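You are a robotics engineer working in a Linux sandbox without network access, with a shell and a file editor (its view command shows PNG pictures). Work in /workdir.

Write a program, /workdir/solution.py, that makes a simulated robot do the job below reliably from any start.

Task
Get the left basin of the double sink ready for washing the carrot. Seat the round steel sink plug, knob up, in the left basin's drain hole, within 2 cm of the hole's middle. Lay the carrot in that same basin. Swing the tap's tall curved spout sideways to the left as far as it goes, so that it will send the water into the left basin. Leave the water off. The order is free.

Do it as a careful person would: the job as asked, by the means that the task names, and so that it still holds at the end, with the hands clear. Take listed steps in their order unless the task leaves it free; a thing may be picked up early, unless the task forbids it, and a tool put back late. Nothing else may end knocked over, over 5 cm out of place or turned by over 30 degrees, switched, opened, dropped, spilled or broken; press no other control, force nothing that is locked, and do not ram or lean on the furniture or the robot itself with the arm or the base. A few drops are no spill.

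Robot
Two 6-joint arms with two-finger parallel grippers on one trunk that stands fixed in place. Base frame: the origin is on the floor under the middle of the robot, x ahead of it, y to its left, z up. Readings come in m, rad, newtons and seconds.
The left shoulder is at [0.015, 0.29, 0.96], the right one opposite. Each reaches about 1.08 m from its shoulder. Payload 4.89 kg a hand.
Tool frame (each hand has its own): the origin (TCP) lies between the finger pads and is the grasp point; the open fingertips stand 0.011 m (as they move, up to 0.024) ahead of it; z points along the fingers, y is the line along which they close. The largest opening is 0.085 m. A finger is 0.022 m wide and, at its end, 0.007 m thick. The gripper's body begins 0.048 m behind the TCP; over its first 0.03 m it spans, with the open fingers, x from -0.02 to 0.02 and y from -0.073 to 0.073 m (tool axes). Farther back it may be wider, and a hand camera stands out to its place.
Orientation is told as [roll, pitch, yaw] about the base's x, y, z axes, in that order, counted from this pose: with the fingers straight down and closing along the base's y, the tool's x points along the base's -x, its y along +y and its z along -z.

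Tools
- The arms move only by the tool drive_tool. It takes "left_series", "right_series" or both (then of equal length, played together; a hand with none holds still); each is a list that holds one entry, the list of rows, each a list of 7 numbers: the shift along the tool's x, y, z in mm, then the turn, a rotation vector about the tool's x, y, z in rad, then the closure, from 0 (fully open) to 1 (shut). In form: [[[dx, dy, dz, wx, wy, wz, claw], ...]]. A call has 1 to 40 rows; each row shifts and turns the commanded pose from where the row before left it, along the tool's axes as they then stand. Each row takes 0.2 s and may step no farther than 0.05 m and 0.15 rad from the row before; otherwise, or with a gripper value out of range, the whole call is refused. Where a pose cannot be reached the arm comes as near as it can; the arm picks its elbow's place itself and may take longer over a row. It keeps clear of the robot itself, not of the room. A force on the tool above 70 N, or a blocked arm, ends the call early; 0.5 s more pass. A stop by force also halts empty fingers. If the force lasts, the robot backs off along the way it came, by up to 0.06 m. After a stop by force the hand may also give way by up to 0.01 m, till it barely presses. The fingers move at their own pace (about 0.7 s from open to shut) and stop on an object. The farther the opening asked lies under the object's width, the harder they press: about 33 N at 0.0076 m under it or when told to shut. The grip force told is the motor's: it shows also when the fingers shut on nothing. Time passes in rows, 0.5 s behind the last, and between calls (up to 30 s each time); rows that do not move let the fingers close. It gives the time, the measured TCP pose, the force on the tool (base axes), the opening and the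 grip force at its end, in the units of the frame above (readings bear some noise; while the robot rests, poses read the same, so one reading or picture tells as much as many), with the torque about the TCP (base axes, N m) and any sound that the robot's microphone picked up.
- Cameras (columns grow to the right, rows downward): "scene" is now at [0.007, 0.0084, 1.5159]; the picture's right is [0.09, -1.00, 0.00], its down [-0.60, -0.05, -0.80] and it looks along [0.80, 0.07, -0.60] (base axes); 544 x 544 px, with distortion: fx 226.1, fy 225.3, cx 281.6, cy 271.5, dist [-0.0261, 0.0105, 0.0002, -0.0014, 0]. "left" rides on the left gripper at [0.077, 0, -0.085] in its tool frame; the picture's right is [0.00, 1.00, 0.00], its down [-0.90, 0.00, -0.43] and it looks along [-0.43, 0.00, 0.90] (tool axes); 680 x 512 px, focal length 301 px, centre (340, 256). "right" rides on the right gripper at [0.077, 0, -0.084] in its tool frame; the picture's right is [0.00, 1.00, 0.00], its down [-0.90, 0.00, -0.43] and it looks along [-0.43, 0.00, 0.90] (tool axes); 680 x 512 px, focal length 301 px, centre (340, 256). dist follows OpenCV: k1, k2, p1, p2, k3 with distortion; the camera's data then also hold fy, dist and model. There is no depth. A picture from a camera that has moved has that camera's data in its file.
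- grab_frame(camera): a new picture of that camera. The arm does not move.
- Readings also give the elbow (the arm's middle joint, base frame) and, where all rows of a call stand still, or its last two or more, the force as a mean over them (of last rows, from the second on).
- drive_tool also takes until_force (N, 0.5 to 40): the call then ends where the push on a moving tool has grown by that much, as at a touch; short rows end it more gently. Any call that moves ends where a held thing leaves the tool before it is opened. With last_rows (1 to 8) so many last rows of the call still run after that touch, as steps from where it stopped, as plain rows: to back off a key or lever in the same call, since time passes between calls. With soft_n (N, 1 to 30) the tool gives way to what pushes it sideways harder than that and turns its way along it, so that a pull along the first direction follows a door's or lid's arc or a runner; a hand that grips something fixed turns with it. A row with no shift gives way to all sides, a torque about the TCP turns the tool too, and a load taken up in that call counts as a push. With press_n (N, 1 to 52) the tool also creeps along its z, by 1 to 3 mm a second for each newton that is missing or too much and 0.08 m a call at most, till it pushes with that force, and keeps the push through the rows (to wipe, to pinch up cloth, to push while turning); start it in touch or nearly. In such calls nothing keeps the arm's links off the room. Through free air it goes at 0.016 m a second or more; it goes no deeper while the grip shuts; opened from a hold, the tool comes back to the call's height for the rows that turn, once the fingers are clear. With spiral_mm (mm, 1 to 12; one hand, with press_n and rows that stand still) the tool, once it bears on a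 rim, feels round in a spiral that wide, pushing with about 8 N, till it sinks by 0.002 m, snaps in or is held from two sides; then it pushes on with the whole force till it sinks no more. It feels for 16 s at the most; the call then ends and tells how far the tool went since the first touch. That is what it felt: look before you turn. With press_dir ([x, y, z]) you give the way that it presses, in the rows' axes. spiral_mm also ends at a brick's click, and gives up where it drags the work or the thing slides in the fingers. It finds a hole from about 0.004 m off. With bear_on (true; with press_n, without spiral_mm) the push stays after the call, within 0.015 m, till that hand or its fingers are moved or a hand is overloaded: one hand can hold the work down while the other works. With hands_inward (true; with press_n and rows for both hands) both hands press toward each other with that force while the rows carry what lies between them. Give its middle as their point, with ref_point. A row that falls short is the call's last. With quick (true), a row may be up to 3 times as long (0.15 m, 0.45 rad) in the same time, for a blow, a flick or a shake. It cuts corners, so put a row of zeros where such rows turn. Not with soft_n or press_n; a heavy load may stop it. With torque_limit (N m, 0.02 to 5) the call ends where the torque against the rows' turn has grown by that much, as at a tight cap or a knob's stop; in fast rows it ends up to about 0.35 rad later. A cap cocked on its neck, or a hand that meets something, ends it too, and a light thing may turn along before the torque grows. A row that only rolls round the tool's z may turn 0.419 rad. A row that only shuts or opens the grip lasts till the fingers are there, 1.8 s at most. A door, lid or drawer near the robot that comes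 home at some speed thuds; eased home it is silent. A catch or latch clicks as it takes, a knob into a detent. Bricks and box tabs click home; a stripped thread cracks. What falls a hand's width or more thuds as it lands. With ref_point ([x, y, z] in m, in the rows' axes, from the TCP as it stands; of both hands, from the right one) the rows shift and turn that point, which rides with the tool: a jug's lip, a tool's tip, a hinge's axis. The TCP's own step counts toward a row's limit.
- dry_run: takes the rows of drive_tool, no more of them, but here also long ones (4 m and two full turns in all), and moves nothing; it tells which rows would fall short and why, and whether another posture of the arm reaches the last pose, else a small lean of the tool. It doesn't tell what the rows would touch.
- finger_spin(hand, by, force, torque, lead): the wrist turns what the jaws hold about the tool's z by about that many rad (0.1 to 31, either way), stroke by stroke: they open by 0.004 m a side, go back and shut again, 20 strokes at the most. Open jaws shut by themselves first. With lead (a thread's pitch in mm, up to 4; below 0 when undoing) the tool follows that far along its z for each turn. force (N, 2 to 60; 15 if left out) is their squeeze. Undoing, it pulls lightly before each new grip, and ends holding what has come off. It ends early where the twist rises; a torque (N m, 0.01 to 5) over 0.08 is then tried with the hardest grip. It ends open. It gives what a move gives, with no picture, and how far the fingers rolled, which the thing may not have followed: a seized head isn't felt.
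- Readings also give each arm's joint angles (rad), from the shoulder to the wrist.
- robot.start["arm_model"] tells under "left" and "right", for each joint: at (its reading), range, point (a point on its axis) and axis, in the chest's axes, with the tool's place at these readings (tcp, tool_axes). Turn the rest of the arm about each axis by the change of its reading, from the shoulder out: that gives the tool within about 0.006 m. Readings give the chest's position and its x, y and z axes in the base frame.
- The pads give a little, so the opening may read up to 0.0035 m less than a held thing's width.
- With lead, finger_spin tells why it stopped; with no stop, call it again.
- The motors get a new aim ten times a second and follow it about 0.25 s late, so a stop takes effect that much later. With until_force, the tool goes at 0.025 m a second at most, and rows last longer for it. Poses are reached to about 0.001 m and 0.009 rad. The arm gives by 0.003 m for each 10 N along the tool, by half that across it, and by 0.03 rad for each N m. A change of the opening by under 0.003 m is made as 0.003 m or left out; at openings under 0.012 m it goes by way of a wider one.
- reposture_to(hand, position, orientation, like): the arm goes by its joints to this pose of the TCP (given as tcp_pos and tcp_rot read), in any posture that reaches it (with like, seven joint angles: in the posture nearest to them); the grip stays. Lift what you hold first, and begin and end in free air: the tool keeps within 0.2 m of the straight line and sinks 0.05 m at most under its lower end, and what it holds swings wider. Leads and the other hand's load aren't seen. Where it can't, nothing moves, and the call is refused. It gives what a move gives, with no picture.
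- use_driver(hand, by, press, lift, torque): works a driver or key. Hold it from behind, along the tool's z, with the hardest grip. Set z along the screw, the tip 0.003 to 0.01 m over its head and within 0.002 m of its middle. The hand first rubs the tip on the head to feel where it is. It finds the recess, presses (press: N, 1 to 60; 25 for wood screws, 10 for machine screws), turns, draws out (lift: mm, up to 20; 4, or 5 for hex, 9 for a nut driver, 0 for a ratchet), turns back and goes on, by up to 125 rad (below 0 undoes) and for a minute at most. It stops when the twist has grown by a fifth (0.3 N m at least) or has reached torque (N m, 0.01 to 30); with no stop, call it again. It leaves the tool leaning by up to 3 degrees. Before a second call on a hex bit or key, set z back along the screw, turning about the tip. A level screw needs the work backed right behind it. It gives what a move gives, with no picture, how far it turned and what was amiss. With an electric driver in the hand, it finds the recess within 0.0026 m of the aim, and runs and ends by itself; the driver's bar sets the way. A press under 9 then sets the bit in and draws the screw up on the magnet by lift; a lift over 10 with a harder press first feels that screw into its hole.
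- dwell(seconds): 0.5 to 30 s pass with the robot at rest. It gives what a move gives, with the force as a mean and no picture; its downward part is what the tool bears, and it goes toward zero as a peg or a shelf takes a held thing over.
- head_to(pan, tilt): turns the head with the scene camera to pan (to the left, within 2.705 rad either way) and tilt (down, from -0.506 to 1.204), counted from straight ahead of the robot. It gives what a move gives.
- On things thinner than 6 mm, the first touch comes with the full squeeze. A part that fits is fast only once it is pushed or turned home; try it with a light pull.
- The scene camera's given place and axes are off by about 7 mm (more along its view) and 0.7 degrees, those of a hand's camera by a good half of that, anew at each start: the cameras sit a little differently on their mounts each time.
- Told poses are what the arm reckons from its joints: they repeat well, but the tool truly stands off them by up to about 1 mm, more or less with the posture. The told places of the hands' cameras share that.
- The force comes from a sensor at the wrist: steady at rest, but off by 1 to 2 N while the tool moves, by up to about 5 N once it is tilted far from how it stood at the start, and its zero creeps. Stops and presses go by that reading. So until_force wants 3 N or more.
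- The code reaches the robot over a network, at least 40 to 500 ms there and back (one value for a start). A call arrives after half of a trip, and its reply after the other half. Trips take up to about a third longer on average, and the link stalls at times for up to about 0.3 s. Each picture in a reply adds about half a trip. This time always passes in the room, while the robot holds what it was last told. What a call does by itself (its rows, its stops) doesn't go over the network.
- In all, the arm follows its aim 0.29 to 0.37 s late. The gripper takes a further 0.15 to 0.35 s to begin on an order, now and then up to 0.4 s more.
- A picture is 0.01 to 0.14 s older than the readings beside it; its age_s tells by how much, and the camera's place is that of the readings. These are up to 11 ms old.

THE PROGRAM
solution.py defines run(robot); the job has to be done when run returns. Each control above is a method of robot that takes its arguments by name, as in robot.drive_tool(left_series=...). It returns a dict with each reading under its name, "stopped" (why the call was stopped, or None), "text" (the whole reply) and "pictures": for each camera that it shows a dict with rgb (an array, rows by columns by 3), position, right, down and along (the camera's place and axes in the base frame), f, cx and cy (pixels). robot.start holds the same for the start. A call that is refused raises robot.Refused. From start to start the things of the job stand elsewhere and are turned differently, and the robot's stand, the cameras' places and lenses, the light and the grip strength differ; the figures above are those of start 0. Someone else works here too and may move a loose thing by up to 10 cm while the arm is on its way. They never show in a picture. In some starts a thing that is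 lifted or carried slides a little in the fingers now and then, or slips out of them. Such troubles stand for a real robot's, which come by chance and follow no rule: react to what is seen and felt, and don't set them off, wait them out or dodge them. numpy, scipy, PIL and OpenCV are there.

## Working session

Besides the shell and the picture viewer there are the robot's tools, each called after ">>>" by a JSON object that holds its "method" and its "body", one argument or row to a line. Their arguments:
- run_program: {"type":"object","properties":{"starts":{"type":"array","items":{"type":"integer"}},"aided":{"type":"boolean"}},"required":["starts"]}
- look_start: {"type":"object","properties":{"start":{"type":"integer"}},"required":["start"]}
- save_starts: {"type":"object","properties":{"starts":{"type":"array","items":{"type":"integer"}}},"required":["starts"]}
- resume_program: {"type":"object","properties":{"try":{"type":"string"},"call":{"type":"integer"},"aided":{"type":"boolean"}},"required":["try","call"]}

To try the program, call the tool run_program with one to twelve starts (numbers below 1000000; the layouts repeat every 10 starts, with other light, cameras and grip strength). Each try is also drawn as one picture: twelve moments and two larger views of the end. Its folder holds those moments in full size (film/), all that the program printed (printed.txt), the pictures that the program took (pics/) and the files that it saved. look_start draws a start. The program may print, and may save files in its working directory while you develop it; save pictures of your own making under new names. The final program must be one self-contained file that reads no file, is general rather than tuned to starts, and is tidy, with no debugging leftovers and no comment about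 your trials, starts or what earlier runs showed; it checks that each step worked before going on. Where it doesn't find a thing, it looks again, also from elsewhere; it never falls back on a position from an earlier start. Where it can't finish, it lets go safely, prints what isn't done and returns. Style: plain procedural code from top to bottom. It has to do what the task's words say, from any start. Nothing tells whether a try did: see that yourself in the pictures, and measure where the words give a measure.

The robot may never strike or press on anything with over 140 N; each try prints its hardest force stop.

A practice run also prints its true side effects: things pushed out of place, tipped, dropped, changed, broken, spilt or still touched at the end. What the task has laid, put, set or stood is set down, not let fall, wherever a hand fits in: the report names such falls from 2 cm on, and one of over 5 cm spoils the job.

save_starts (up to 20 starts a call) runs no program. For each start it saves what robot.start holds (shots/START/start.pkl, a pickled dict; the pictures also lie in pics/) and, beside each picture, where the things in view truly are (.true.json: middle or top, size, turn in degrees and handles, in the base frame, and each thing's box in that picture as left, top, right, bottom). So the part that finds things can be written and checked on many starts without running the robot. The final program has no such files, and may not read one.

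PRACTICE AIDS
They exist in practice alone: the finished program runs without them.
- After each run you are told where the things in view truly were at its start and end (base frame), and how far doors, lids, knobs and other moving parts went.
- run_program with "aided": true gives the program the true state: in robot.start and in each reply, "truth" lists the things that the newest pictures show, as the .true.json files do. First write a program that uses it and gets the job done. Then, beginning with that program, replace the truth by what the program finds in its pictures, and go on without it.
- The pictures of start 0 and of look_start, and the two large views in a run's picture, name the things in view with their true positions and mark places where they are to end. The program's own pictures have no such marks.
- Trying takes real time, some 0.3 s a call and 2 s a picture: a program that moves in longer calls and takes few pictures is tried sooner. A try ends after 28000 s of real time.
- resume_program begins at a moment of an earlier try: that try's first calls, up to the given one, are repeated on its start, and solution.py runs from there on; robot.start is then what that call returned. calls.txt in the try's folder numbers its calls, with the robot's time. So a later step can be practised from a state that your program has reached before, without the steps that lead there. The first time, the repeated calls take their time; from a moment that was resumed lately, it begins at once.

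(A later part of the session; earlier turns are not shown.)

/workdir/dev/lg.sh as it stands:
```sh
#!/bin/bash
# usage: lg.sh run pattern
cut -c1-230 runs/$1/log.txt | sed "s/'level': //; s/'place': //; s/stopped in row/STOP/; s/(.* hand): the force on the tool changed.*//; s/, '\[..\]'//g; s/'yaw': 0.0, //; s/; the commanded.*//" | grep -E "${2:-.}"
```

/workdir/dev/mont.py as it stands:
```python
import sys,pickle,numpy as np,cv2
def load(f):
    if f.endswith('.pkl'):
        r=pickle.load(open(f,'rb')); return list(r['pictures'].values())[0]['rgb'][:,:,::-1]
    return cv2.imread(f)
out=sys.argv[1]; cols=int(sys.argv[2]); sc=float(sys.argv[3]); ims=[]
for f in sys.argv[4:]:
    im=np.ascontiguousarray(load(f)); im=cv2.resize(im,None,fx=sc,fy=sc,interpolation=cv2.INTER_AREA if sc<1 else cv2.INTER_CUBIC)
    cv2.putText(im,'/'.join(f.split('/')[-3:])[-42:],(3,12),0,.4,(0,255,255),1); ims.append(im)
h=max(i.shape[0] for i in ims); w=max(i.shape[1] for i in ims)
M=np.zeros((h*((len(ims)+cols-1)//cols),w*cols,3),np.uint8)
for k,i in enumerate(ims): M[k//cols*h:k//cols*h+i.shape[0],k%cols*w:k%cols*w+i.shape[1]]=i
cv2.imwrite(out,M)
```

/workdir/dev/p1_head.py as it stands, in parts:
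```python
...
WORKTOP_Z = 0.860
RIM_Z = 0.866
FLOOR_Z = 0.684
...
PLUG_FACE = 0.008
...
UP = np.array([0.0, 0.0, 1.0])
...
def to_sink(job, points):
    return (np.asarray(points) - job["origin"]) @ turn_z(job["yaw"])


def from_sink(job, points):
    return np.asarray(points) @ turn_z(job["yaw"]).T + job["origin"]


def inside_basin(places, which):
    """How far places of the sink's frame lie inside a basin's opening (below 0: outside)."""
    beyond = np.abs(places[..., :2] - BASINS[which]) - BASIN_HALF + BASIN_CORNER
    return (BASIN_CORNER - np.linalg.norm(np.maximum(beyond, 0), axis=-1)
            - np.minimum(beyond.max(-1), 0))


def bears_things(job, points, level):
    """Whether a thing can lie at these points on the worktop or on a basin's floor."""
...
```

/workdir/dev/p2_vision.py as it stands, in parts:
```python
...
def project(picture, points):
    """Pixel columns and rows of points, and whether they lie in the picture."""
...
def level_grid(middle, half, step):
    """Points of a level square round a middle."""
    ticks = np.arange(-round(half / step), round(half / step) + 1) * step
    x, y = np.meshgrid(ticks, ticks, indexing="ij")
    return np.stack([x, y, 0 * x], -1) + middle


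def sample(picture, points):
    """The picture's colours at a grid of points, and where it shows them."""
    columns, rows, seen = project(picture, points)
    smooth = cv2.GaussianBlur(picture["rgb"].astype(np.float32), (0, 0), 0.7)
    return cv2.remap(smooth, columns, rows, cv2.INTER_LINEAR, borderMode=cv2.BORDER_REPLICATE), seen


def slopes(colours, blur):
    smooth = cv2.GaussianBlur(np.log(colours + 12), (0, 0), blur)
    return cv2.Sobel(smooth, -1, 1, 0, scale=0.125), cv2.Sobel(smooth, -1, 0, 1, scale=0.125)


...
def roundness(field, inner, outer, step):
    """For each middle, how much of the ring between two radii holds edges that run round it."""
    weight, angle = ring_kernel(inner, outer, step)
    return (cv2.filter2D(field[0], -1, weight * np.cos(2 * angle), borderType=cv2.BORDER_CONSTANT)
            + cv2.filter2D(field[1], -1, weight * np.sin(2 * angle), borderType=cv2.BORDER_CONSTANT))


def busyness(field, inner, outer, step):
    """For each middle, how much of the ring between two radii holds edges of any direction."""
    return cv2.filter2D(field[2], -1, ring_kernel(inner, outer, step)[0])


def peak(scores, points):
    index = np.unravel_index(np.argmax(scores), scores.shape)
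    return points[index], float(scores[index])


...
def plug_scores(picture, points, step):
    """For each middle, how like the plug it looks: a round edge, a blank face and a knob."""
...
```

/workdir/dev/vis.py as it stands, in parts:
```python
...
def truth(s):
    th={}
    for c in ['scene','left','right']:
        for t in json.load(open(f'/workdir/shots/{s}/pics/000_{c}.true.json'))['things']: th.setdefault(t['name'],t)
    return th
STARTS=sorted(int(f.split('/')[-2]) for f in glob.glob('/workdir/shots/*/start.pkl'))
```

>>> {"method": "run_program", "body": {
  "starts": [9],
  "aided": true
}}

```text
start 9: the program ran to its end; ended at 354 s after 206 calls; force stops 0; side effects: plug left tipped; plug left was dropped, not set down; spout was not taken as far as it goes; picture: runs/010_start9/film.png
truly, at the start (base frame, m): sink plug middle [0.433, 0.328, 0.874], turned 37.0 degrees; left plug hole top [0.557, -0.032, 0.68], turned -90.0 degrees; carrot middle [0.579, 0.39, 0.876], turned -9.0 degrees; left sink basin top [0.557, -0.032, 0.684], turned -90.0 degrees; tap spout middle [0.687, -0.25, 1.131], turned to 20.0 degrees (shut 20.0, open -45.0)
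truly, at the end (base frame, m): sink plug middle [0.437, 0.005, 0.699], turned 165.0 degrees; left plug hole top [0.557, -0.032, 0.68], turned -90.0 degrees; carrot middle [0.579, 0.39, 0.876], turned -9.0 degrees; left sink basin top [0.557, -0.032, 0.684], turned -90.0 degrees; tap spout middle [0.687, -0.25, 1.131], turned to 20.0 degrees (shut 20.0, open -45.0); bin liner middle [0.672, 0.568, 1.132]; scrap bin middle [0.672, 0.568, 1.102], turned -90.0 degrees; wire rack middle [0.671, 0.617, 0.925], turned -96.0 degrees; utensil drawer middle [0.421, 0.503, 0.735], slid to 0.0 (shut 0.0, open 0.38)
truly, parts that move: tap spout turns from 20 (shut) to -45 (open) degrees: 20 at the start, 20 to 20 on the way, 20 at the end; tap lever turns from 0 (shut) to 35 (open) degrees: 0 at the start, 0 to 0 on the way, 0 at the end; tap temperature knob turns from 0 (shut) to 80 (open) degrees: 0 at the start, 0 to 0 on the way, 0 at the end; tip-out tray turns from 0 (shut) to 40 (open) degrees: -0 at the start, -0 to -0 on the way, -0 at the end; utensil drawer slides from 0 (shut) to 380 (open) mm: 0 at the start, 0 to 0 on the way, 0 at the end
[0.5573, -0.0341, 0.7175] {'name': 'sink plug', 'centre': [0.557, -0.034, 0.695], 'size': [0.066, 0.064, 0.028], 'yaw': 40.0, 'tilt': 1, 'foot_top_z': [0.68, 0.71], 'handles': [[0.557, -0.034, 0.705]]}
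10 [0.5574, -0.0338, 0.7172] [-2.5, 2.3, 9.5] None oints allow a turn about the tool's z of: [2.269, -3.84] | chest position: [-0.0002, 0.0001, 0.9601] | chest axes: [[1.0, 0.0, 0.0002], [0.0, 1.0, 0.0], [-0.0002, 0.0, 1.0]] | head pan, tilt: [0.026, 0.688]
20 [0.5575, -0.0336, 0.7168] [-5.3, 4.1, 18.7] None llow a turn about the tool's z of: [2.269, -3.84] | chest position: [-0.0004, 0.0002, 0.9601] | chest axes: [[1.0, 0.0, 0.0004], [0.0, 1.0, -0.0001], [-0.0004, 0.0001, 1.0]] | head pan, tilt: [0.026, 0.688]
32 [0.5576, -0.0338, 0.7134] [-5.1, 3.4, 31.0] None  allow a turn about the tool's z of: [2.269, -3.84] | chest position: [-0.0005, -0.0, 0.9599] | chest axes: [[1.0, 0.0, 0.0007], [0.0, 1.0, -0.0001], [-0.0007, 0.0001, 1.0]] | head pan, tilt: [0.026, 0.688]
{'name': 'sink plug', 'centre': [0.557, -0.033, 0.694], 'size': [0.066, 0.064, 0.028], 'yaw': 40.0, 'tilt': 0, 'foot_top_z': [0.68, 0.708], 'handles': [[0.557, -0.033, 0.704]]}
0.0 {'name': 'sink plug', 'centre': [0.558, -0.031, 0.694], 'size': [0.066, 0.064, 0.028], 'yaw': 35.0, 'tilt': 0, 'foot_top_z': [0.68, 0.708], 'handles': [[0.558, -0.031, 0.704]]}
0.08 {'name': 'sink plug', 'centre': [0.562, 0.047, 0.698], 'size': [0.066, 0.064, 0.028], 'yaw': 36.0, 'tilt': 0, 'foot_top_z': [0.684, 0.712], 'handles': [[0.562, 0.047, 0.708]]}
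0.125 {'name': 'sink plug', 'centre': [0.559, 0.072, 0.698], 'size': [0.066, 0.064, 0.028], 'yaw': 35.0, 'tilt': 0, 'foot_top_z': [0.684, 0.712], 'handles': [[0.559, 0.072, 0.708]]}
0.14 {'name': 'sink plug', 'centre': [0.56, 0.0, 0.698], 'size': [0.066, 0.064, 0.028], 'yaw': 32.0, 'tilt': 0, 'foot_top_z': [0.684, 0.712], 'handles': [[0.56, 0.0, 0.708]]}
0.155 {'name': 'sink plug', 'centre': [0.558, 0.038, 0.698], 'size': [0.066, 0.064, 0.028], 'yaw': 28.0, 'tilt': 0, 'foot_top_z': [0.684, 0.712], 'handles': [[0.558, 0.038, 0.708]]}
0.17 {'name': 'sink plug', 'centre': [0.437, 0.005, 0.699], 'size': [0.066, 0.064, 0.028], 'yaw': 165.0, 'tilt': 146, 'foot_top_z': [0.661, 0.736], 'handles': [[0.44, 0.001, 0.69]]}
no pick
```

```bash
cd /workdir; dev/lg.sh 010_start9 | tail -32 | cut -c1-150; ls runs/010_start9/*.pkl | tail -16 | head -6
```

```text
289.8 s72 see_thing ['plug'] {[0.846, 0.1361, 0.868], 0.86, 'score': 0.351} 
289.8 s72 find_thing ['plug'] {[0.846, 0.1361, 0.868], 0.86, 'score': 0.351} 
289.8 s72 plan_for [] {'cost': 0.948, 'hand': 'left', 'pose': [[0.8405, 0.1346, 0.8961]], 'lean': 0.436, 'twist': 0.262, 'depth': 0.013, 'total': 1.07
295.4 s73 see_thing ['plug'] None 
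295.4 s74 see_thing ['plug'] None 
295.4 s75 see_thing ['plug'] None 
300.6 s76 see_thing ['plug'] None 
300.6 s77 see_thing ['plug'] None 
306.0 s78 see_thing ['plug'] None 
306.0 s79 see_thing ['plug'] None 
311.4 s80 see_thing ['plug'] {[0.846, 0.1401, 0.868], 0.86, 'score': 0.336} 
311.4 s80 find_thing ['plug'] {[0.846, 0.1401, 0.868], 0.86, 'score': 0.336} 
311.4 s80 plan_for [] {'cost': 0.948, 'hand': 'left', 'pose': [[0.8405, 0.1386, 0.8961]], 'lean': 0.436, 'twist': 0.262, 'depth': 0.013, 'total': 1.07
316.7 s81 see_thing ['plug'] None 
316.7 s82 see_thing ['plug'] None 
316.7 s83 see_thing ['plug'] None 
322.0 s84 see_thing ['plug'] None 
322.0 s85 see_thing ['plug'] None 
327.4 s86 see_thing ['plug'] None 
327.4 s87 see_thing ['plug'] None 
332.9 s88 see_thing ['plug'] {[0.8467, 0.1388, 0.868], 0.86, 'score': 0.342} 
332.9 s88 find_thing ['plug'] {[0.8467, 0.1388, 0.868], 0.86, 'score': 0.342} 
332.9 s88 plan_for [] {'cost': 0.95, 'hand': 'left', 'pose': [[0.8412, 0.1373, 0.8961]], 'lean': 0.436, 'twist': 0.262, 'depth': 0.013, 'total': 1.077
338.3 s89 see_thing ['plug'] None 
338.3 s90 see_thing ['plug'] None 
338.3 s91 see_thing ['plug'] None 
343.5 s92 see_thing ['plug'] None 
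343.5 s93 see_thing ['plug'] None 
348.8 s94 see_thing ['plug'] None 
348.8 s95 see_thing ['plug'] None 
354.2 s96 see_thing ['plug'] {[0.8474, 0.1388, 0.868], 0.86, 'score': 0.341} 
354.2 s96 find_thing ['plug'] {[0.8474, 0.1388, 0.868], 0.86, 'score': 0.341} 
runs/010_start9/s81.pkl
runs/010_start9/s82.pkl
runs/010_start9/s83.pkl
runs/010_start9/s84.pkl
runs/010_start9/s85.pkl
runs/010_start9/s86.pkl
```

```bash
cd /workdir; python dev/mont.py /tmp/m.png 2 1 runs/010_start9/s{80,81,84,86}.pkl
```

```text
(no output)
```

View /tmp/m.png

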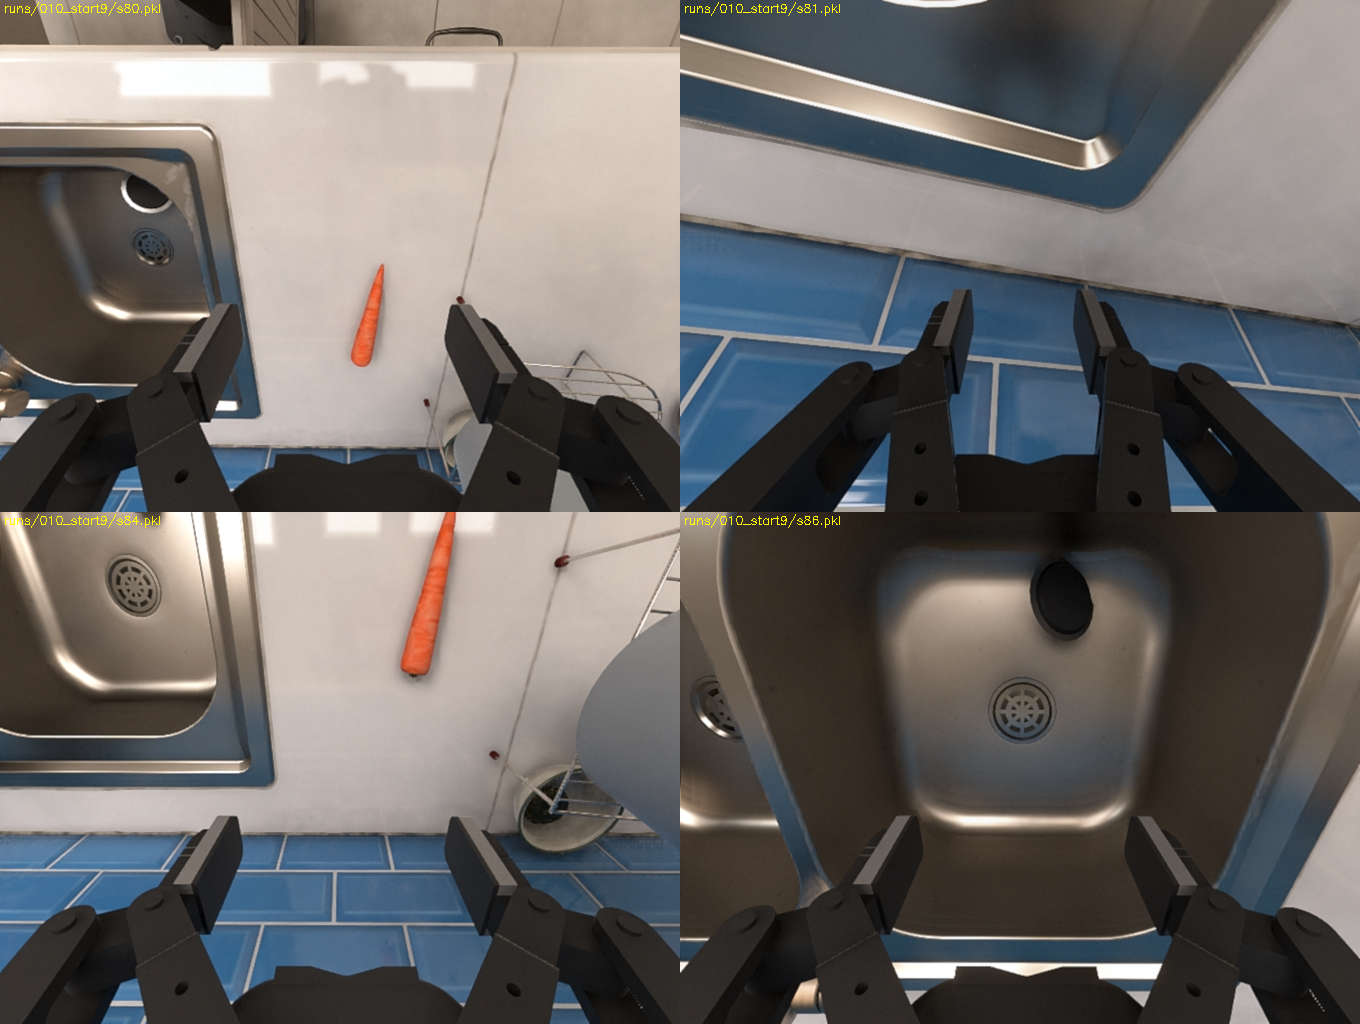

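```bash
cd /workdir; cat dev/vis.py | head -40; cat dev/t_vis.py | head -50; du -sh runs; df -h . | tail -1
```

```text
import sys; sys.path.insert(0,'/workdir/dev')
from base import *
def P(f,cam=None):
    r=pickle.load(open(f,'rb'))['pictures']
    return r[cam] if cam else list(r.values())[0]
def project(pic, pts):
    d=np.asarray(pts,float)-pic['position']
    z=np.maximum(d@np.asarray(pic['along']),1e-3)
    x,y=d@np.asarray(pic['right'])/z,d@np.asarray(pic['down'])/z
    if 'dist' in pic:
        k1,k2,p1,p2,k3=pic['dist']; r=np.minimum(x*x+y*y,4); g=1+r*(k1+r*(k2+r*k3))
        x,y=x*g+2*p1*x*y+p2*(r+2*x*x),y*g+p1*(r+2*y*y)+2*p2*x*y
    return np.stack([pic['cx']+pic['f']*x,pic['cy']+pic.get('fy',pic['f'])*y],-1)
def rect(pic,fn,a,b,res,grid=.05):
    A,B=np.meshgrid(np.arange(a[0],a[1],res),np.arange(b[0],b[1],res),indexing='ij')
    uv=project(pic,fn(A,B)).astype(np.float32)
    im=cv2.remap(pic['rgb'],uv[...,0]-.5,uv[...,1]-.5,cv2.INTER_CUBIC)[:,:,::-1].copy()
    if grid:
        for v in np.arange(np.ceil(a[0]/grid)*grid,a[1],grid):
            i=int(round((v-a[0])/res)); cv2.putText(im,'%.2f'%v,(0,i),0,.35,(0,255,255),1)
            for w in np.arange(np.ceil(b[0]/grid)*grid,b[1],grid):
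                j=int(round((w-b[0])/res)); cv2.circle(im,(j,i),1,(0,255,0),-1)
        for w in np.arange(np.ceil(b[0]/grid)*grid,b[1],grid):
            cv2.putText(im,'%.2f'%w,(int(round((w-b[0])/res))-12,10),0,.35,(0,255,255),1)
    return im
def top(z): return lambda A,B: np.stack([A,B,A*0+z],-1)
def side(ims,axis=1):
    n=max(i.shape[1-axis] for i in ims)
    return np.concatenate([np.pad(i,((0,n-i.shape[0]),(0,0),(0,0)) if axis==1 else ((0,0),(0,n-i.shape[1]),(0,0))) for i in ims],axis)
import glob
def truth(s):
    th={}
    for c in ['scene','left','right']:
        for t in json.load(open(f'/workdir/shots/{s}/pics/000_{c}.true.json'))['things']: th.setdefault(t['name'],t)
    return th
STARTS=sorted(int(f.split('/')[-2]) for f in glob.glob('/workdir/shots/*/start.pkl'))
import sys,time; sys.path.insert(0,'/workdir/dev')
import vis
exec(open('/workdir/dev/p1_head.py').read()+open('/workdir/dev/p2_vision.py').read().replace("return (place * [1, 1, 0], yaw) if score > 0.4 else None","return score,place*[1,1,0],yaw"))
np.set_printoptions(precision=1,suppress=True,linewidth=200)
E={k:[] for k in ['sink','scene','left','right']}
for s in vis.STARTS:
    T=vis.truth(s); pics=vis.pickle.load(open(f'/workdir/shots/{s}/start.pkl','rb'))['pictures']
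    t=time.time(); sc,o,yaw=see_sink(list(pics.values())); t1=time.time()-t
    job={'origin':o,'yaw':yaw,'false plugs':[]}
    E['sink'].append([sc*100,*((o-T['left plug hole']['top'])[:2]*1000),np.degrees(yaw)])
    for c,p in pics.items():
        t=time.time(); pl=see_plug(job,p); t2=time.time()-t; ca=see_carrot(job,p); t3=time.time()-t-t2
        a=np.radians(T['carrot']['yaw']); ax=np.array([np.cos(a),np.sin(a)])
        r=[np.nan]*7
        if pl: r[:3]=[pl['score']*100,*((pl['place']-T['sink plug']['centre'])[:2]*1000)]
        if ca: d=(ca['place']-T['carrot']['centre'])[:2]*1000; r[3:]=[ca['misfit']*1000,d@ax,ax[0]*d[1]-ax[1]*d[0],(np.degrees(ca['yaw']-a)+180)%360-180]
        E[c].append(r)
        if c!='right' and (not pl or np.hypot(*r[1:3])>25 or (c=='scene' and (not ca or abs(r[6])>10))) or (pl and np.hypot(*r[1:3])>25): print(s,c,np.array(r))
print(t1,t2,t3)
for k,v in E.items():
    v=np.array(v); print(k,'n',(~np.isnan(v)).sum(0),'\n med',np.nanmedian(v,0),'\n sd',np.nanstd(v,0),'\n min',np.nanmin(v,0),'\n max',np.nanmax(v,0))
590M	runs
/dev/vda        252G  2.3G   79G   3% /
```

```bash
cd /workdir; cat > dev/t_knob.py <<'E'
import sys,pickle,re,glob
exec(open('/workdir/dev/p1_head.py').read()+open('/workdir/dev/p2_vision.py').read())
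np.set_printoptions(precision=1,suppress=True,linewidth=200)
T={0:(.366,.401),1:(.507,.396),2:(.297,.234),3:(.444,.328),4:(.543,.187),5:(.319,.435),6:(.303,.424),7:(.322,.311),8:(.313,.379),9:(.433,.328)}
def field(picture,points,hp):
    colours, seen = sample(picture, points)
    across, along = (s - hp*cv2.GaussianBlur(s, (0, 0), 4) for s in slopes(colours, 0.8))
    energy = (across ** 2 + along ** 2).sum(-1)
    grain = np.percentile(energy[seen], 35)
    weight = (seen / (energy + 12 * grain + 1e-3)).astype(np.float32)
    return ((across ** 2 - along ** 2).sum(-1) * weight, (2 * across * along).sum(-1) * weight, energy * weight)
rows=[]
for r in sorted(glob.glob('/workdir/runs/00[89]_start*')):
    s=int(r.split('start')[1]); d=pickle.load(open(r+'/s06.pkl','rb')); pic=d['pictures']['left']; ax=d['pose'][1]
    out=[]
    step=0.0005
    pts=level_grid(np.array([*T[s%10],0.86+0.024]),0.03,step); f=field(pic,pts,0)
    best=max((peak(roundness(f,R-0.0006,R+0.0006,step),pts)[::-1]+(R,) for R in np.arange(0.005,0.0095,0.0005)),key=lambda t:t[0])
    e=(best[1]-[*T[s%10],best[1][2]])@ax*1000
    p2,s2=peak(roundness(f,0.0065,0.009,step),pts); e2=(p2-[*T[s%10],p2[2]])@ax*1000
    print(s,'%.2f R=%.4f'%(best[0],best[2]),e[:2],'%.2f'%s2,e2[:2])
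E
python dev/t_knob.py
```

```text
0 0.61 R=0.0050 [-3.  -2.3] 0.43 [-1.1 -1.8]
1 0.47 R=0.0075 [ 1.4 -1.2] 0.40 [ 0.6 -0.4]
3 0.60 R=0.0055 [-2.1 -3.7] 0.42 [-0.8 -2.8]
4 0.79 R=0.0050 [-3.6  0.1] 0.61 [-2.4  1.4]
5 0.69 R=0.0050 [-0.9 -2.3] 0.52 [ 0.4 -1.4]
12 0.77 R=0.0075 [-0.2 -1.1] 0.63 [ 0.3 -1. ]
6 0.67 R=0.0060 [-1.7 -1.5] 0.51 [-1.4  1.2]
7 0.83 R=0.0050 [-0.1 -1.6] 0.67 [ 1.2 -0.7]
8 0.77 R=0.0050 [-1.9 -0.5] 0.63 [-0.6  0.4]
9 0.74 R=0.0050 [-2.1 -0. ] 0.61 [-1.4  1.2]
```

```bash
cd /workdir; cat > dev/mkset.py <<'E'
import sys,pickle,re,glob; sys.path.insert(0,'/workdir/dev')
import vis, numpy as np
T={0:(.366,.401),1:(.507,.396),2:(.297,.234),3:(.444,.328),4:(.543,.187),5:(.319,.435),6:(.303,.424),7:(.322,.311),8:(.313,.379),9:(.433,.328)}
S=[]
for s in vis.STARTS[:30]:
    t=vis.truth(s); o=np.array(t['left plug hole']['top'])*[1,1,0]
    for c in ('scene','left','right'): S.append(dict(f=f'/workdir/shots/{s}/start.pkl',cam=c,origin=o,yaw=0.,true=np.array([*T[s%10],.86]),kind='start-'+c))
for r in sorted(glob.glob('/workdir/runs/00[89]_start*'))+['/workdir/runs/010_start9']:
    s=int(r.split('start')[1]); log=open(r+'/log.txt').read().split('\n'); seen={}
    for l in log:
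        m=re.match(r"[\d.]+ s(\d+) see_thing \['plug'\] \{'place': \[(.*?)\], 'level': ([\d.]+).*'score': ([\d.]+)",l)
        if m: p=eval(m[2]); seen[int(m[1])]=np.array([p[0],p[1],float(m[3])]) if p[0]<0.83 else None
    cur=np.array([*T[s%10],.86])
    for f in sorted(glob.glob(r+'/s??.pkl')):
        n=int(f[-6:-4]); d=pickle.load(open(f,'rb')); cam=list(d['pictures'])[0]
        if '010' in r and n>=70: cur=None
        elif '010' in r and n not in seen: continue
        if seen.get(n) is not None and cur is not None: cur=seen[n]
        if d['by'] in('pick_up','set_down') and n not in seen and (cur is None or cur[2]>.8): continue
        S.append(dict(f=f,cam=cam,origin=d['origin'],yaw=d['yaw'],true=cur,kind=d['by']+'-'+cam+('' if n in seen else '?')))
pickle.dump(S,open('/tmp/set.pkl','wb')); print(len(S))
E
python dev/mkset.py; cat > dev/t_feat.py <<'E'
import sys,pickle,time
exec(open('/workdir/dev/p1_head.py').read()+open('/workdir/dev/p2_vision.py').read())
from scipy.ndimage import maximum_filter
def field(picture,points,hp,floor):
    colours, seen = sample(picture, points)
    across, along = (s - hp*cv2.GaussianBlur(s, (0, 0), 4) for s in slopes(colours, 0.8))
    energy = (across ** 2 + along ** 2).sum(-1)
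    grain = np.percentile(energy[seen], 35) if seen.any() else 1
    weight = (seen / (energy + 12 * grain + floor)).astype(np.float32)
    return ((across ** 2 - along ** 2).sum(-1) * weight, (2 * across * along).sum(-1) * weight, energy * weight)
S=pickle.load(open('/tmp/set.pkl','rb')); out=[]
step=.002
for e in S[int(sys.argv[1])::2]:
    pic=pickle.load(open(e['f'],'rb'))['pictures'][e['cam']]; job=e
    for level, middle, half in ((WORKTOP_Z, [0, 0.1], 0.6), (FLOOR_Z, [0, -0.18], 0.38)):
        pts = level_grid(from_sink(job, [*middle, level + PLUG_FACE]), half, step)
        ok=bears_things(job,pts,level)&project(pic,pts)[2]
        if level==FLOOR_Z:
            eye=np.array(pic['position']); sh=np.clip((RIM_Z-level)/(eye[2]-level),0,1); cr=to_sink(job,pts+sh*(eye-pts))
            ok&=np.maximum(inside_basin(cr,0),inside_basin(cr,1))>0
        if not ok.any(): continue
        a=field(pic,pts,1,2e-5); b=field(pic,pts,0,2e-5); k=field(pic,pts+.016*UP,0,1e-3)
        F=np.stack([roundness(a,.0388,.0412,step),roundness(b,.0388,.0412,step),roundness(b,.037,.043,step),busyness(a,.022,.031,step),busyness(b,.022,.031,step),roundness(k,.005,.010,step),busyness(k,0,.010,step),busyness(a,0,.010,step)],-1)
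        sc=(F[...,1]+F[...,5]-.6*F[...,3])*ok
        d=np.linalg.norm((pts-e['true'])[...,:2],axis=-1) if e['true'] is not None and e['true'][2]==level else np.ones(ok.shape)
        R=.04 if e['cam']=='scene' else .018
        if (ok&(d<.004)).any():
            i=np.unravel_index(np.argmax(np.where(d<R,sc,-9)),sc.shape); out.append((1,e['kind'],e['f'][9:],e['cam'],pts[i],F[i]))
        pk=(sc==maximum_filter(sc,9))&(sc>.15)&(d>.05)
        for i in np.argwhere(pk)[np.argsort(-sc[pk])[:25]]: out.append((0,e['kind'],e['f'][9:],e['cam'],pts[tuple(i)],F[tuple(i)]))
pickle.dump(out,open('/tmp/feat%s.pkl'%sys.argv[1],'wb'))
E
(python dev/t_feat.py 0 & python dev/t_feat.py 1; wait); cat > dev/t_feat2.py <<'E'
import pickle,numpy as np
np.set_printoptions(precision=2,suppress=True,linewidth=200)
D=pickle.load(open('/tmp/feat0.pkl','rb'))+pickle.load(open('/tmp/feat1.pkl','rb'))
y=np.array([d[0] for d in D]); K=np.array([d[1] for d in D]); F=np.array([d[5] for d in D])
print('rim_hp rim rim_wide face_hp face knob_round knob_busy centre_busy')
for k in sorted(set(K)):
    m=(K==k)&(y==1)
    if m.any(): print('%-22s'%k,m.sum(),np.percentile(F[m],5,0),np.median(F[m],0))
print('false',(y==0).sum(),np.median(F[y==0],0),np.percentile(F[y==0],99,0))
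E
python dev/t_feat2.py
```

```text
319bash:  2601 Killed                     python dev/t_feat.py 1
Traceback (most recent call last):
  File "/workdir/dev/t_feat2.py", line 3, in <module>
    D=pickle.load(open('/tmp/feat0.pkl','rb'))+pickle.load(open('/tmp/feat1.pkl','rb'))
                                                           ~~~~^^^^^^^^^^^^^^^^^^^^^^^
FileNotFoundError: [Errno 2] No such file or directory: '/tmp/feat1.pkl'
```

```bash
cd /workdir; sed -i 's/pts\[i\],F\[i\]/pts[i].copy(),F[i].copy()/; s/pts\[tuple(i)\],F\[tuple(i)\]/pts[tuple(i)].copy(),F[tuple(i)].copy()/' dev/t_feat.py; (python dev/t_feat.py 0 & python dev/t_feat.py 1; wait); python dev/t_feat2.py
```

```text
rim_hp rim rim_wide face_hp face knob_round knob_busy centre_busy
find_thing-left        9 [0.34 0.43 0.4  0.13 0.16 0.29 0.78 0.65] [0.76 0.79 0.7  0.29 0.2  0.38 0.82 0.83]
hover_over-left        26 [0.21 0.29 0.28 0.21 0.11 0.19 0.77 0.64] [0.35 0.43 0.4  0.29 0.51 0.52 0.9  0.74]
hover_over-left?       3 [0.06 0.02 0.01 0.14 0.13 0.05 0.1  0.16] [0.37 0.46 0.41 0.21 0.13 0.42 0.75 0.68]
look_at-left           20 [0.72 0.73 0.68 0.19 0.11 0.27 0.73 0.77] [0.81 0.82 0.75 0.29 0.14 0.37 0.79 0.8 ]
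set_down-left          10 [0.51 0.44 0.41 0.11 0.18 0.16 0.62 0.63] [0.64 0.6  0.55 0.19 0.26 0.25 0.76 0.77]
set_down-left?         20 [0.56 0.55 0.49 0.12 0.05 0.2  0.58 0.63] [0.65 0.64 0.59 0.22 0.14 0.32 0.69 0.78]
start-left             30 [0.27 0.38 0.36 0.09 0.14 0.15 0.66 0.62] [0.64 0.78 0.72 0.21 0.25 0.36 0.8  0.72]
start-right            26 [0.3  0.49 0.48 0.15 0.12 0.24 0.45 0.18] [0.67 0.89 0.85 0.33 0.15 0.42 0.82 0.59]
start-scene            30 [0.77 0.92 0.89 0.5  0.13 0.27 0.67 0.6 ] [0.86 0.95 0.93 0.62 0.19 0.55 0.84 0.7 ]
false 9806 [0.15 0.22 0.21 0.21 0.23 0.12 0.28 0.1 ] [0.46 0.54 0.52 0.83 0.83 0.78 0.95 0.93]
```

```bash
cd /workdir; cat >> dev/t_feat2.py <<'E'
import itertools
good=(y==1)&~np.array(['?' in k and 'hover' in k or k=='start-right' for k in K])
res=[]
for r,fa,a,b,c,d in itertools.product((0,1,2),(3,4,5),(0,.3,.6,1),(0,.5,1,1.5),(.2,.3,.5),(0,1,2)):
    face=np.minimum(F[:,3],F[:,4]) if fa==5 else F[:,fa]
    s=F[:,r]-a*face+b*np.minimum(F[:,5],c)+d*np.minimum(F[:,6]-.6,0)
    t=np.sort(s[good])[:6].mean(); f=np.sort(s[y==0])[-8:].mean()
    res.append(((t-f)/np.std(s[y==0])if 0 else (t-f)/(np.median(s[good])),r,fa,a,b,c,d,t,f))
for r in sorted(res)[::-1][:6]: print(np.array(r))
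_,r,fa,a,b,c,d,t,f=max(res); face=np.minimum(F[:,3],F[:,4]) if fa==5 else F[:,fa]
s=F[:,r]-a*face+b*np.minimum(F[:,5],c)+d*np.minimum(F[:,6]-.6,0)
for i in np.argsort(np.where(good,s,9))[:8]: print('T %.2f'%s[i],*D[i][1:])
for i in np.argsort(-np.where(y==0,s,-9))[:12]: print('F %.2f'%s[i],*D[i][1:])
E
python dev/t_feat2.py | tail -26
```

```text
[-0.17  0.    5.    0.6   1.5   0.3   1.    0.45  0.62]
[-0.17  0.    5.    0.6   1.5   0.3   2.    0.45  0.62]
[-0.17  0.    3.    0.6   1.5   0.3   1.    0.45  0.6 ]
[-0.17  0.    3.    0.6   1.5   0.3   2.    0.45  0.6 ]
[-0.18  0.    5.    0.6   1.    0.5   1.    0.45  0.63]
[-0.18  0.    5.    0.6   1.    0.5   2.    0.44  0.63]
T 0.37 hover_over-left runs/009_start9/s06.pkl left [0.44 0.34 0.87] [0.18 0.31 0.29 0.44 0.66 0.69 0.96 0.8 ]
T 0.42 hover_over-left runs/010_start9/s06.pkl left [0.44 0.34 0.87] [0.21 0.35 0.33 0.41 0.64 0.6  0.97 0.84]
T 0.45 hover_over-left runs/008_start4/s06.pkl left [0.55 0.2  0.87] [0.21 0.37 0.34 0.35 0.47 0.67 0.91 0.71]
T 0.47 hover_over-left runs/008_start4/s09.pkl left [0.63 0.25 0.87] [0.22 0.28 0.28 0.33 0.55 0.69 0.92 0.73]
T 0.47 hover_over-left runs/009_start8/s07.pkl left [0.32 0.39 0.87] [0.23 0.34 0.32 0.35 0.52 0.59 0.95 0.81]
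T 0.50 hover_over-left runs/009_start7/s07.pkl left [0.32 0.32 0.87] [0.27 0.33 0.31 0.36 0.49 0.52 0.94 0.8 ]
T 0.50 hover_over-left runs/009_start8/s06.pkl left [0.32 0.39 0.87] [0.28 0.38 0.36 0.37 0.56 0.52 0.95 0.79]
T 0.51 start-left shots/12/start.pkl left [0.3  0.23 0.87] [0.24 0.32 0.31 0.12 0.25 0.23 0.59 0.7 ]
F 0.64 look_at-left? runs/009_start8/s03.pkl left [0.55 0.02 0.69] [0.73 0.86 0.84 0.93 0.89 0.35 0.71 0.78]
F 0.64 look_at-right? runs/009_start7/s02.pkl right [0.84 0.62 0.87] [0.31 0.44 0.42 0.2  0.52 0.51 0.64 0.06]
F 0.64 set_down-left? runs/008_start0/s16.pkl left [0.77 0.46 0.87] [0.25 0.27 0.26 0.35 0.11 0.33 0.78 0.08]
F 0.63 look_at-left? runs/008_start1/s05.pkl left [ 0.55 -0.02  0.69] [0.7  0.72 0.69 0.92 0.86 0.3  0.62 0.74]
F 0.62 look_at-left? runs/010_start9/s70.pkl left [ 0.55 -0.03  0.69] [0.7  0.85 0.8  0.92 0.88 0.37 0.71 0.8 ]
F 0.61 look_at-left runs/008_start4/s20.pkl left [ 1.1  -0.14  0.87] [0.22 0.25 0.24 0.16 0.07 0.29 0.81 0.03]
F 0.61 look_at-right? runs/009_start7/s21.pkl right [0.84 0.62 0.87] [0.29 0.42 0.41 0.22 0.53 0.56 0.64 0.06]
F 0.61 look_at-left? runs/010_start9/s76.pkl left [ 0.56 -0.02  0.69] [0.76 0.75 0.75 0.9  0.87 0.24 0.74 0.64]
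F 0.60 look_at-left? runs/008_start5/s03.pkl left [ 0.55 -0.03  0.69] [0.7  0.82 0.77 0.94 0.91 0.32 0.76 0.84]
F 0.60 look_at-left? runs/010_start9/s94.pkl left [ 0.55 -0.03  0.69] [0.68 0.84 0.78 0.92 0.88 0.38 0.7  0.77]
F 0.60 look_at-right? runs/008_start4/s02.pkl right [1.11 0.56 0.87] [0.26 0.43 0.41 0.19 0.46 0.56 0.66 0.07]
F 0.60 look_at-left runs/008_start4/s14.pkl left [0.94 0.19 0.87] [0.19 0.16 0.16 0.36 0.08 0.32 0.72 0.  ]
```

```bash
cd /workdir; cat > dev/t_feat.py <<'E'
import sys,pickle,time
exec(open('/workdir/dev/p1_head.py').read()+open('/workdir/dev/p2_vision.py').read())
from scipy.ndimage import maximum_filter
def field(picture,points,hp,floor):
    colours, seen = sample(picture, points)
    across, along = (s - hp*cv2.GaussianBlur(s, (0, 0), 4) for s in slopes(colours, 0.8))
    energy = (across ** 2 + along ** 2).sum(-1)
    grain = np.percentile(energy[seen], 35) if seen.any() else 1
    weight = (seen / (energy + 12 * grain + floor)).astype(np.float32)
    return ((across ** 2 - along ** 2).sum(-1) * weight, (2 * across * along).sum(-1) * weight, energy * weight)
def fine(pic,near):
    step=float(np.clip(np.linalg.norm(near-pic['position'])/pic['f'],.0006,.002))
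    pts=level_grid(near,.075,step)
    a=field(pic,pts,1,2e-5); k=field(pic,pts+.016*UP,1,4e-4); band=max(step,.0012)
    F=np.stack([roundness(a,.04-band,.04+band,step),busyness(a,.02,.032,step),roundness(k,.0055,.009,step),busyness(k,0,.009,step),busyness(k,.017,.026,step)],-1)
    sc=np.where(np.linalg.norm(pts-near,axis=-1)<.012,F[...,0]+F[...,2]+.5*F[...,3]-.5*F[...,1],-9)
    i=np.unravel_index(np.argmax(sc),sc.shape); return pts[i].copy(),np.r_[F[i],step*1000]
S=pickle.load(open('/tmp/set.pkl','rb')); out=[]
step=.002
for e in S[int(sys.argv[1])::2]:
    pic=pickle.load(open(e['f'],'rb'))['pictures'][e['cam']]; job=e
    for level, middle, half in ((WORKTOP_Z, [0, 0.1], 0.6), (FLOOR_Z, [0, -0.18], 0.38)):
        pts = level_grid(from_sink(job, [*middle, level + PLUG_FACE]), half, step)
        ok=bears_things(job,pts,level)&project(pic,pts)[2]
        if level==FLOOR_Z:
            eye=np.array(pic['position']); sh=np.clip((RIM_Z-level)/(eye[2]-level),0,1); cr=to_sink(job,pts+sh*(eye-pts))
            ok&=np.maximum(inside_basin(cr,0),inside_basin(cr,1))>0
        if not ok.any(): continue
        sc=(plug_scores(pic,pts,step))*ok
        d=np.linalg.norm((pts-e['true'])[...,:2],axis=-1) if e['true'] is not None and e['true'][2]==level else np.ones(ok.shape)
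        R=.04 if e['cam']=='scene' else .018
        pk=(sc==maximum_filter(sc,9))&(sc>0)&(d>.05)
        if (ok&(d<.004)).any():
            i=np.unravel_index(np.argmax(np.where(d<R,sc,-9)),sc.shape); p,F=fine(pic,pts[i]); out.append((1,e['kind'],e['f'][9:],e['cam'],p,np.r_[F,sc[i],(sc[pk]>sc[i]).sum()]))
        for i in np.argwhere(pk)[np.argsort(-sc[pk])[:6]]: p,F=fine(pic,pts[tuple(i)]); out.append((0,e['kind'],e['f'][9:],e['cam'],p,np.r_[F,sc[tuple(i)],0]))
pickle.dump(out,open('/tmp/feat%s.pkl'%sys.argv[1],'wb'))
E
(python dev/t_feat.py 0 & python dev/t_feat.py 1; wait); cat > dev/t_feat2.py <<'E'
import pickle,numpy as np,itertools
np.set_printoptions(precision=2,suppress=True,linewidth=200)
D=pickle.load(open('/tmp/feat0.pkl','rb'))+pickle.load(open('/tmp/feat1.pkl','rb'))
y=np.array([d[0] for d in D]); K=np.array([d[1] for d in D]); F=np.array([d[5] for d in D])
print('rim face knob_round knob_busy knob_out step coarse rank')
for k in sorted(set(K)):
    m=(K==k)&(y==1)
    if m.any(): print('%-18s'%k,m.sum(),np.percentile(F[m],5,0),np.median(F[m],0),F[m,-1].max())
print('false',(y==0).sum(),np.median(F[y==0],0),np.percentile(F[y==0],99,0))
good=(y==1)&~np.array(['?' in k and 'hover' in k or k=='start-right' for k in K])
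res=[]
def S(a,b,c,d,e): return F[:,0]-a*F[:,1]+b*np.minimum(F[:,2],.35)+c*np.minimum(F[:,3],d)-e*F[:,4]
for w in itertools.product((0,.3,.6,1),(0,.5,1,1.5),(0,.5,1,1.5),(.3,.5,.7),(0,.5,1,1.5)):
    s=S(*w); t=np.sort(s[good])[:5].mean(); f=np.sort(s[y==0])[-6:].mean()
    res.append(((t-f)/np.std(s),*w,t,f))
for r in sorted(res)[::-1][:6]: print(np.array(r))
s=S(*max(res)[1:6])
for i in np.argsort(np.where(good,s,9))[:6]: print('T %.2f'%s[i],*D[i][1:])
for i in np.argsort(-np.where(y==0,s,-9))[:8]: print('F %.2f'%s[i],*D[i][1:])
E
python dev/t_feat2.py
```

```text
rim face knob_round knob_busy knob_out step coarse rank
find_thing-left    9 [0.62 0.09 0.34 0.8  0.04 0.6  0.48 0.  ] [0.76 0.14 0.51 0.87 0.06 1.22 0.59 0.  ] 0.0
hover_over-left    26 [0.44 0.07 0.4  0.77 0.04 0.65 0.33 0.  ] [0.62 0.1  0.56 0.84 0.05 0.67 0.52 0.  ] 0.0
hover_over-left?   3 [0.09 0.18 0.06 0.38 0.18 1.61 0.04 0.  ] [0.46 0.21 0.37 0.86 0.19 1.64 0.38 0.  ] 1.0
look_at-left       20 [0.76 0.13 0.41 0.84 0.04 1.22 0.64 0.  ] [0.85 0.19 0.48 0.87 0.06 1.22 0.69 0.  ] 0.0
set_down-left      10 [0.65 0.08 0.65 0.8  0.03 0.65 0.51 0.  ] [0.77 0.09 0.67 0.84 0.05 0.66 0.6  0.  ] 0.0
set_down-left?     20 [0.51 0.06 0.42 0.68 0.06 0.6  0.36 0.  ] [0.69 0.09 0.65 0.8  0.12 0.65 0.57 0.  ] 0.0
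start-left         30 [0.4  0.08 0.31 0.82 0.04 1.85 0.37 0.  ] [0.75 0.31 0.51 0.91 0.23 2.   0.61 0.  ] 0.0
start-right        26 [0.39 0.17 0.12 0.31 0.13 2.   0.13 0.  ] [0.81 0.51 0.52 0.93 0.47 2.   0.59 0.  ] 7.0
start-scene        30 [0.74 0.25 0.35 0.82 0.25 2.   0.5  0.  ] [0.92 0.69 0.7  0.93 0.5  2.   0.55 0.  ] 0.0
false 1701 [0.17 0.21 0.15 0.52 0.34 2.   0.07 0.  ] [0.76 0.93 0.61 0.91 0.9  2.   0.26 0.  ]
[0.74 0.3  1.   0.   0.7  0.5  0.64 0.44]
[0.74 0.3  1.   0.   0.5  0.5  0.64 0.44]
[0.74 0.3  1.   0.   0.3  0.5  0.64 0.44]
[0.74 0.3  1.   0.5  0.3  0.5  0.79 0.59]
[0.73 0.3  1.   1.   0.3  0.5  0.94 0.74]
[0.71 0.3  1.   0.5  0.5  0.5  0.89 0.69]
T 0.52 start-left shots/12/start.pkl left [0.3  0.23 0.87] [0.22 0.08 0.46 0.87 0.05 1.88 0.25 0.  ]
T 0.64 hover_over-left runs/009_start7/s06.pkl left [0.32 0.31 0.87] [0.36 0.11 0.61 0.89 0.07 0.65 0.33 0.  ]
T 0.67 start-scene shots/19/start.pkl scene [0.42 0.33 0.87] [0.83 0.81 0.85 0.97 0.54 2.   0.55 0.  ]
T 0.67 start-left shots/15/start.pkl left [0.32 0.43 0.87] [0.49 0.25 0.59 0.85 0.19 2.   0.56 0.  ]
T 0.68 set_down-left? runs/009_start6/s17.pkl left [ 0.56 -0.03  0.69] [0.53 0.23 0.54 0.72 0.26 0.72 0.37 0.  ]
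T 0.68 start-left shots/22/start.pkl left [0.3  0.23 0.87] [0.37 0.07 0.52 0.92 0.03 1.96 0.38 0.  ]
F 0.49 hover_over-left? runs/009_start8/s14.pkl left [0.64 0.67 0.87] [0.28 0.23 0.43 0.8  0.14 1.29 0.03 0.  ]
F 0.47 hover_over-left? runs/009_start8/s13.pkl left [0.64 0.66 0.87] [0.26 0.25 0.43 0.83 0.14 1.32 0.05 0.  ]
F 0.45 look_at-left? runs/009_start8/s03.pkl left [0.56 0.02 0.69] [0.82 0.94 0.4  0.84 0.89 1.22 0.25 0.  ]
F 0.43 hover_over-left runs/009_start8/s06.pkl left [0.5  0.18 0.87] [0.22 0.26 0.35 0.78 0.12 1.25 0.01 0.  ]
F 0.41 look_at-left? runs/010_start9/s84.pkl left [0.52 0.13 0.87] [0.11 0.09 0.35 0.41 0.05 1.35 0.04 0.  ]
F 0.41 hover_over-left runs/008_start1/s06.pkl left [0.67 0.18 0.87] [0.22 0.21 0.35 0.72 0.19 1.31 0.03 0.  ]
F 0.41 pick_up-left? runs/009_start8/s16.pkl left [0.71 0.54 0.87] [0.42 0.23 0.24 0.44 0.35 0.93 0.05 0.  ]
F 0.41 look_at-right? runs/008_start4/s02.pkl right [1.11 0.56 0.87] [0.23 0.09 0.31 0.38 0.2  2.   0.18 0.  ]
```

```bash
cd /workdir; python -c "
import json
for t in json.load(open('shots/0/pics/000_scene.true.json'))['things']: print(t)
" | cut -c1-330; cat dev/t_plan.py | head -30
```

```text
{'name': 'sink plug', 'centre': [0.366, 0.401, 0.874], 'size': [0.066, 0.064, 0.028], 'yaw': -23.0, 'tilt': 0, 'foot_top_z': [0.86, 0.888], 'handles': [[0.366, 0.401, 0.884]], 'box': [155, 351, 183, 376]}
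{'name': 'left plug hole', 'top': [0.557, -0.032, 0.68], 'size': [0.024, 0.024], 'yaw': -90.0}
{'name': 'carrot', 'centre': [0.769, 0.418, 0.876], 'size': [0.167, 0.033, 0.032], 'yaw': -173.0, 'tilt': 0, 'foot_top_z': [0.86, 0.892], 'box': [202, 272, 215, 295]}
{'name': 'left sink basin', 'top': [0.557, -0.032, 0.684], 'size': [0.255, 0.272], 'yaw': -90.0}
{'name': 'tap spout', 'centre': [0.687, -0.249, 1.131], 'handles': [[0.666, -0.257, 1.205]], 'moves': 'turns', 'axis': [0.0, 0.0, 1.0], 'pivot': [0.73, -0.234, 0.95], 'now': 20.0, 'shut_open': [20.0, -45.0], 'box': [359, 226, 404, 284]}
import sys,time; sys.path.insert(0,'/workdir/dev')
import vis
from sol import *
np.set_printoptions(precision=3,suppress=True,linewidth=200)
class Rb: pass
for s in range(10):
    r=Rb(); r.start=vis.pickle.load(open(f'/workdir/shots/{s}/start.pkl','rb')); T=vis.truth(s)
    job=new_job(r); job['drain']=np.array([*T['left plug hole']['top'][:2],DRAIN_Z]); job['origin']=job['drain']*[1,1,0]
    job['spout']={'pivot':TAP_SEAT,'angle':.35}
    a=np.radians(T['carrot']['yaw'])
    job['things']={'plug':dict(kind='plug',place=np.array([*T['sink plug']['centre'][:2],.868]),yaw=0,level=WORKTOP_Z),'carrot':dict(kind='carrot',place=np.array([*T['carrot']['centre'][:2],.874])+.025*np.array([np.cos(a),np.sin(a),0]),yaw=a,level=WORKTOP_Z)}
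    for k in KINDS:
        mark_obstacles(job,k); t=time.time(); p=plan_for(job,job['things'][k]); t1=time.time()-t
        if not p: print(s,k,None); continue
        path=find_path(job,p['hand'],(p['pose'][0]+LIFT*p['pose'][1][:,2]/p['pose'][1][2,2],p['pose'][1]),(p['rest'][0]+LIFT*UP,p['rest'][1]),.03,p['load']); t2=time.time()-t-t1
        print(s,k,p['hand'],'cost %.2f %.2f lean %.0f'%(p['cost'],p['total'],np.degrees(p['lean'])),'z',p['pose'][1][:,2],'gap %.3f'%clearance(job,p['hand'],*p['pose'],.06,at_work=True),p['spot'],to_sink(job,p['rest'][0]),'yaw %.0f'%np.degrees(np.arctan2(-p['rest'][1][1,0],-p['rest'][1][0,0])),path and [to_sink(job,q[0]) for q in path[:-1]],'%.1f %.1f'%(t1,t2))
        job['things'][k]=dict(job['things'][k],place=job['drain']+PLUG_FACE*UP)
```

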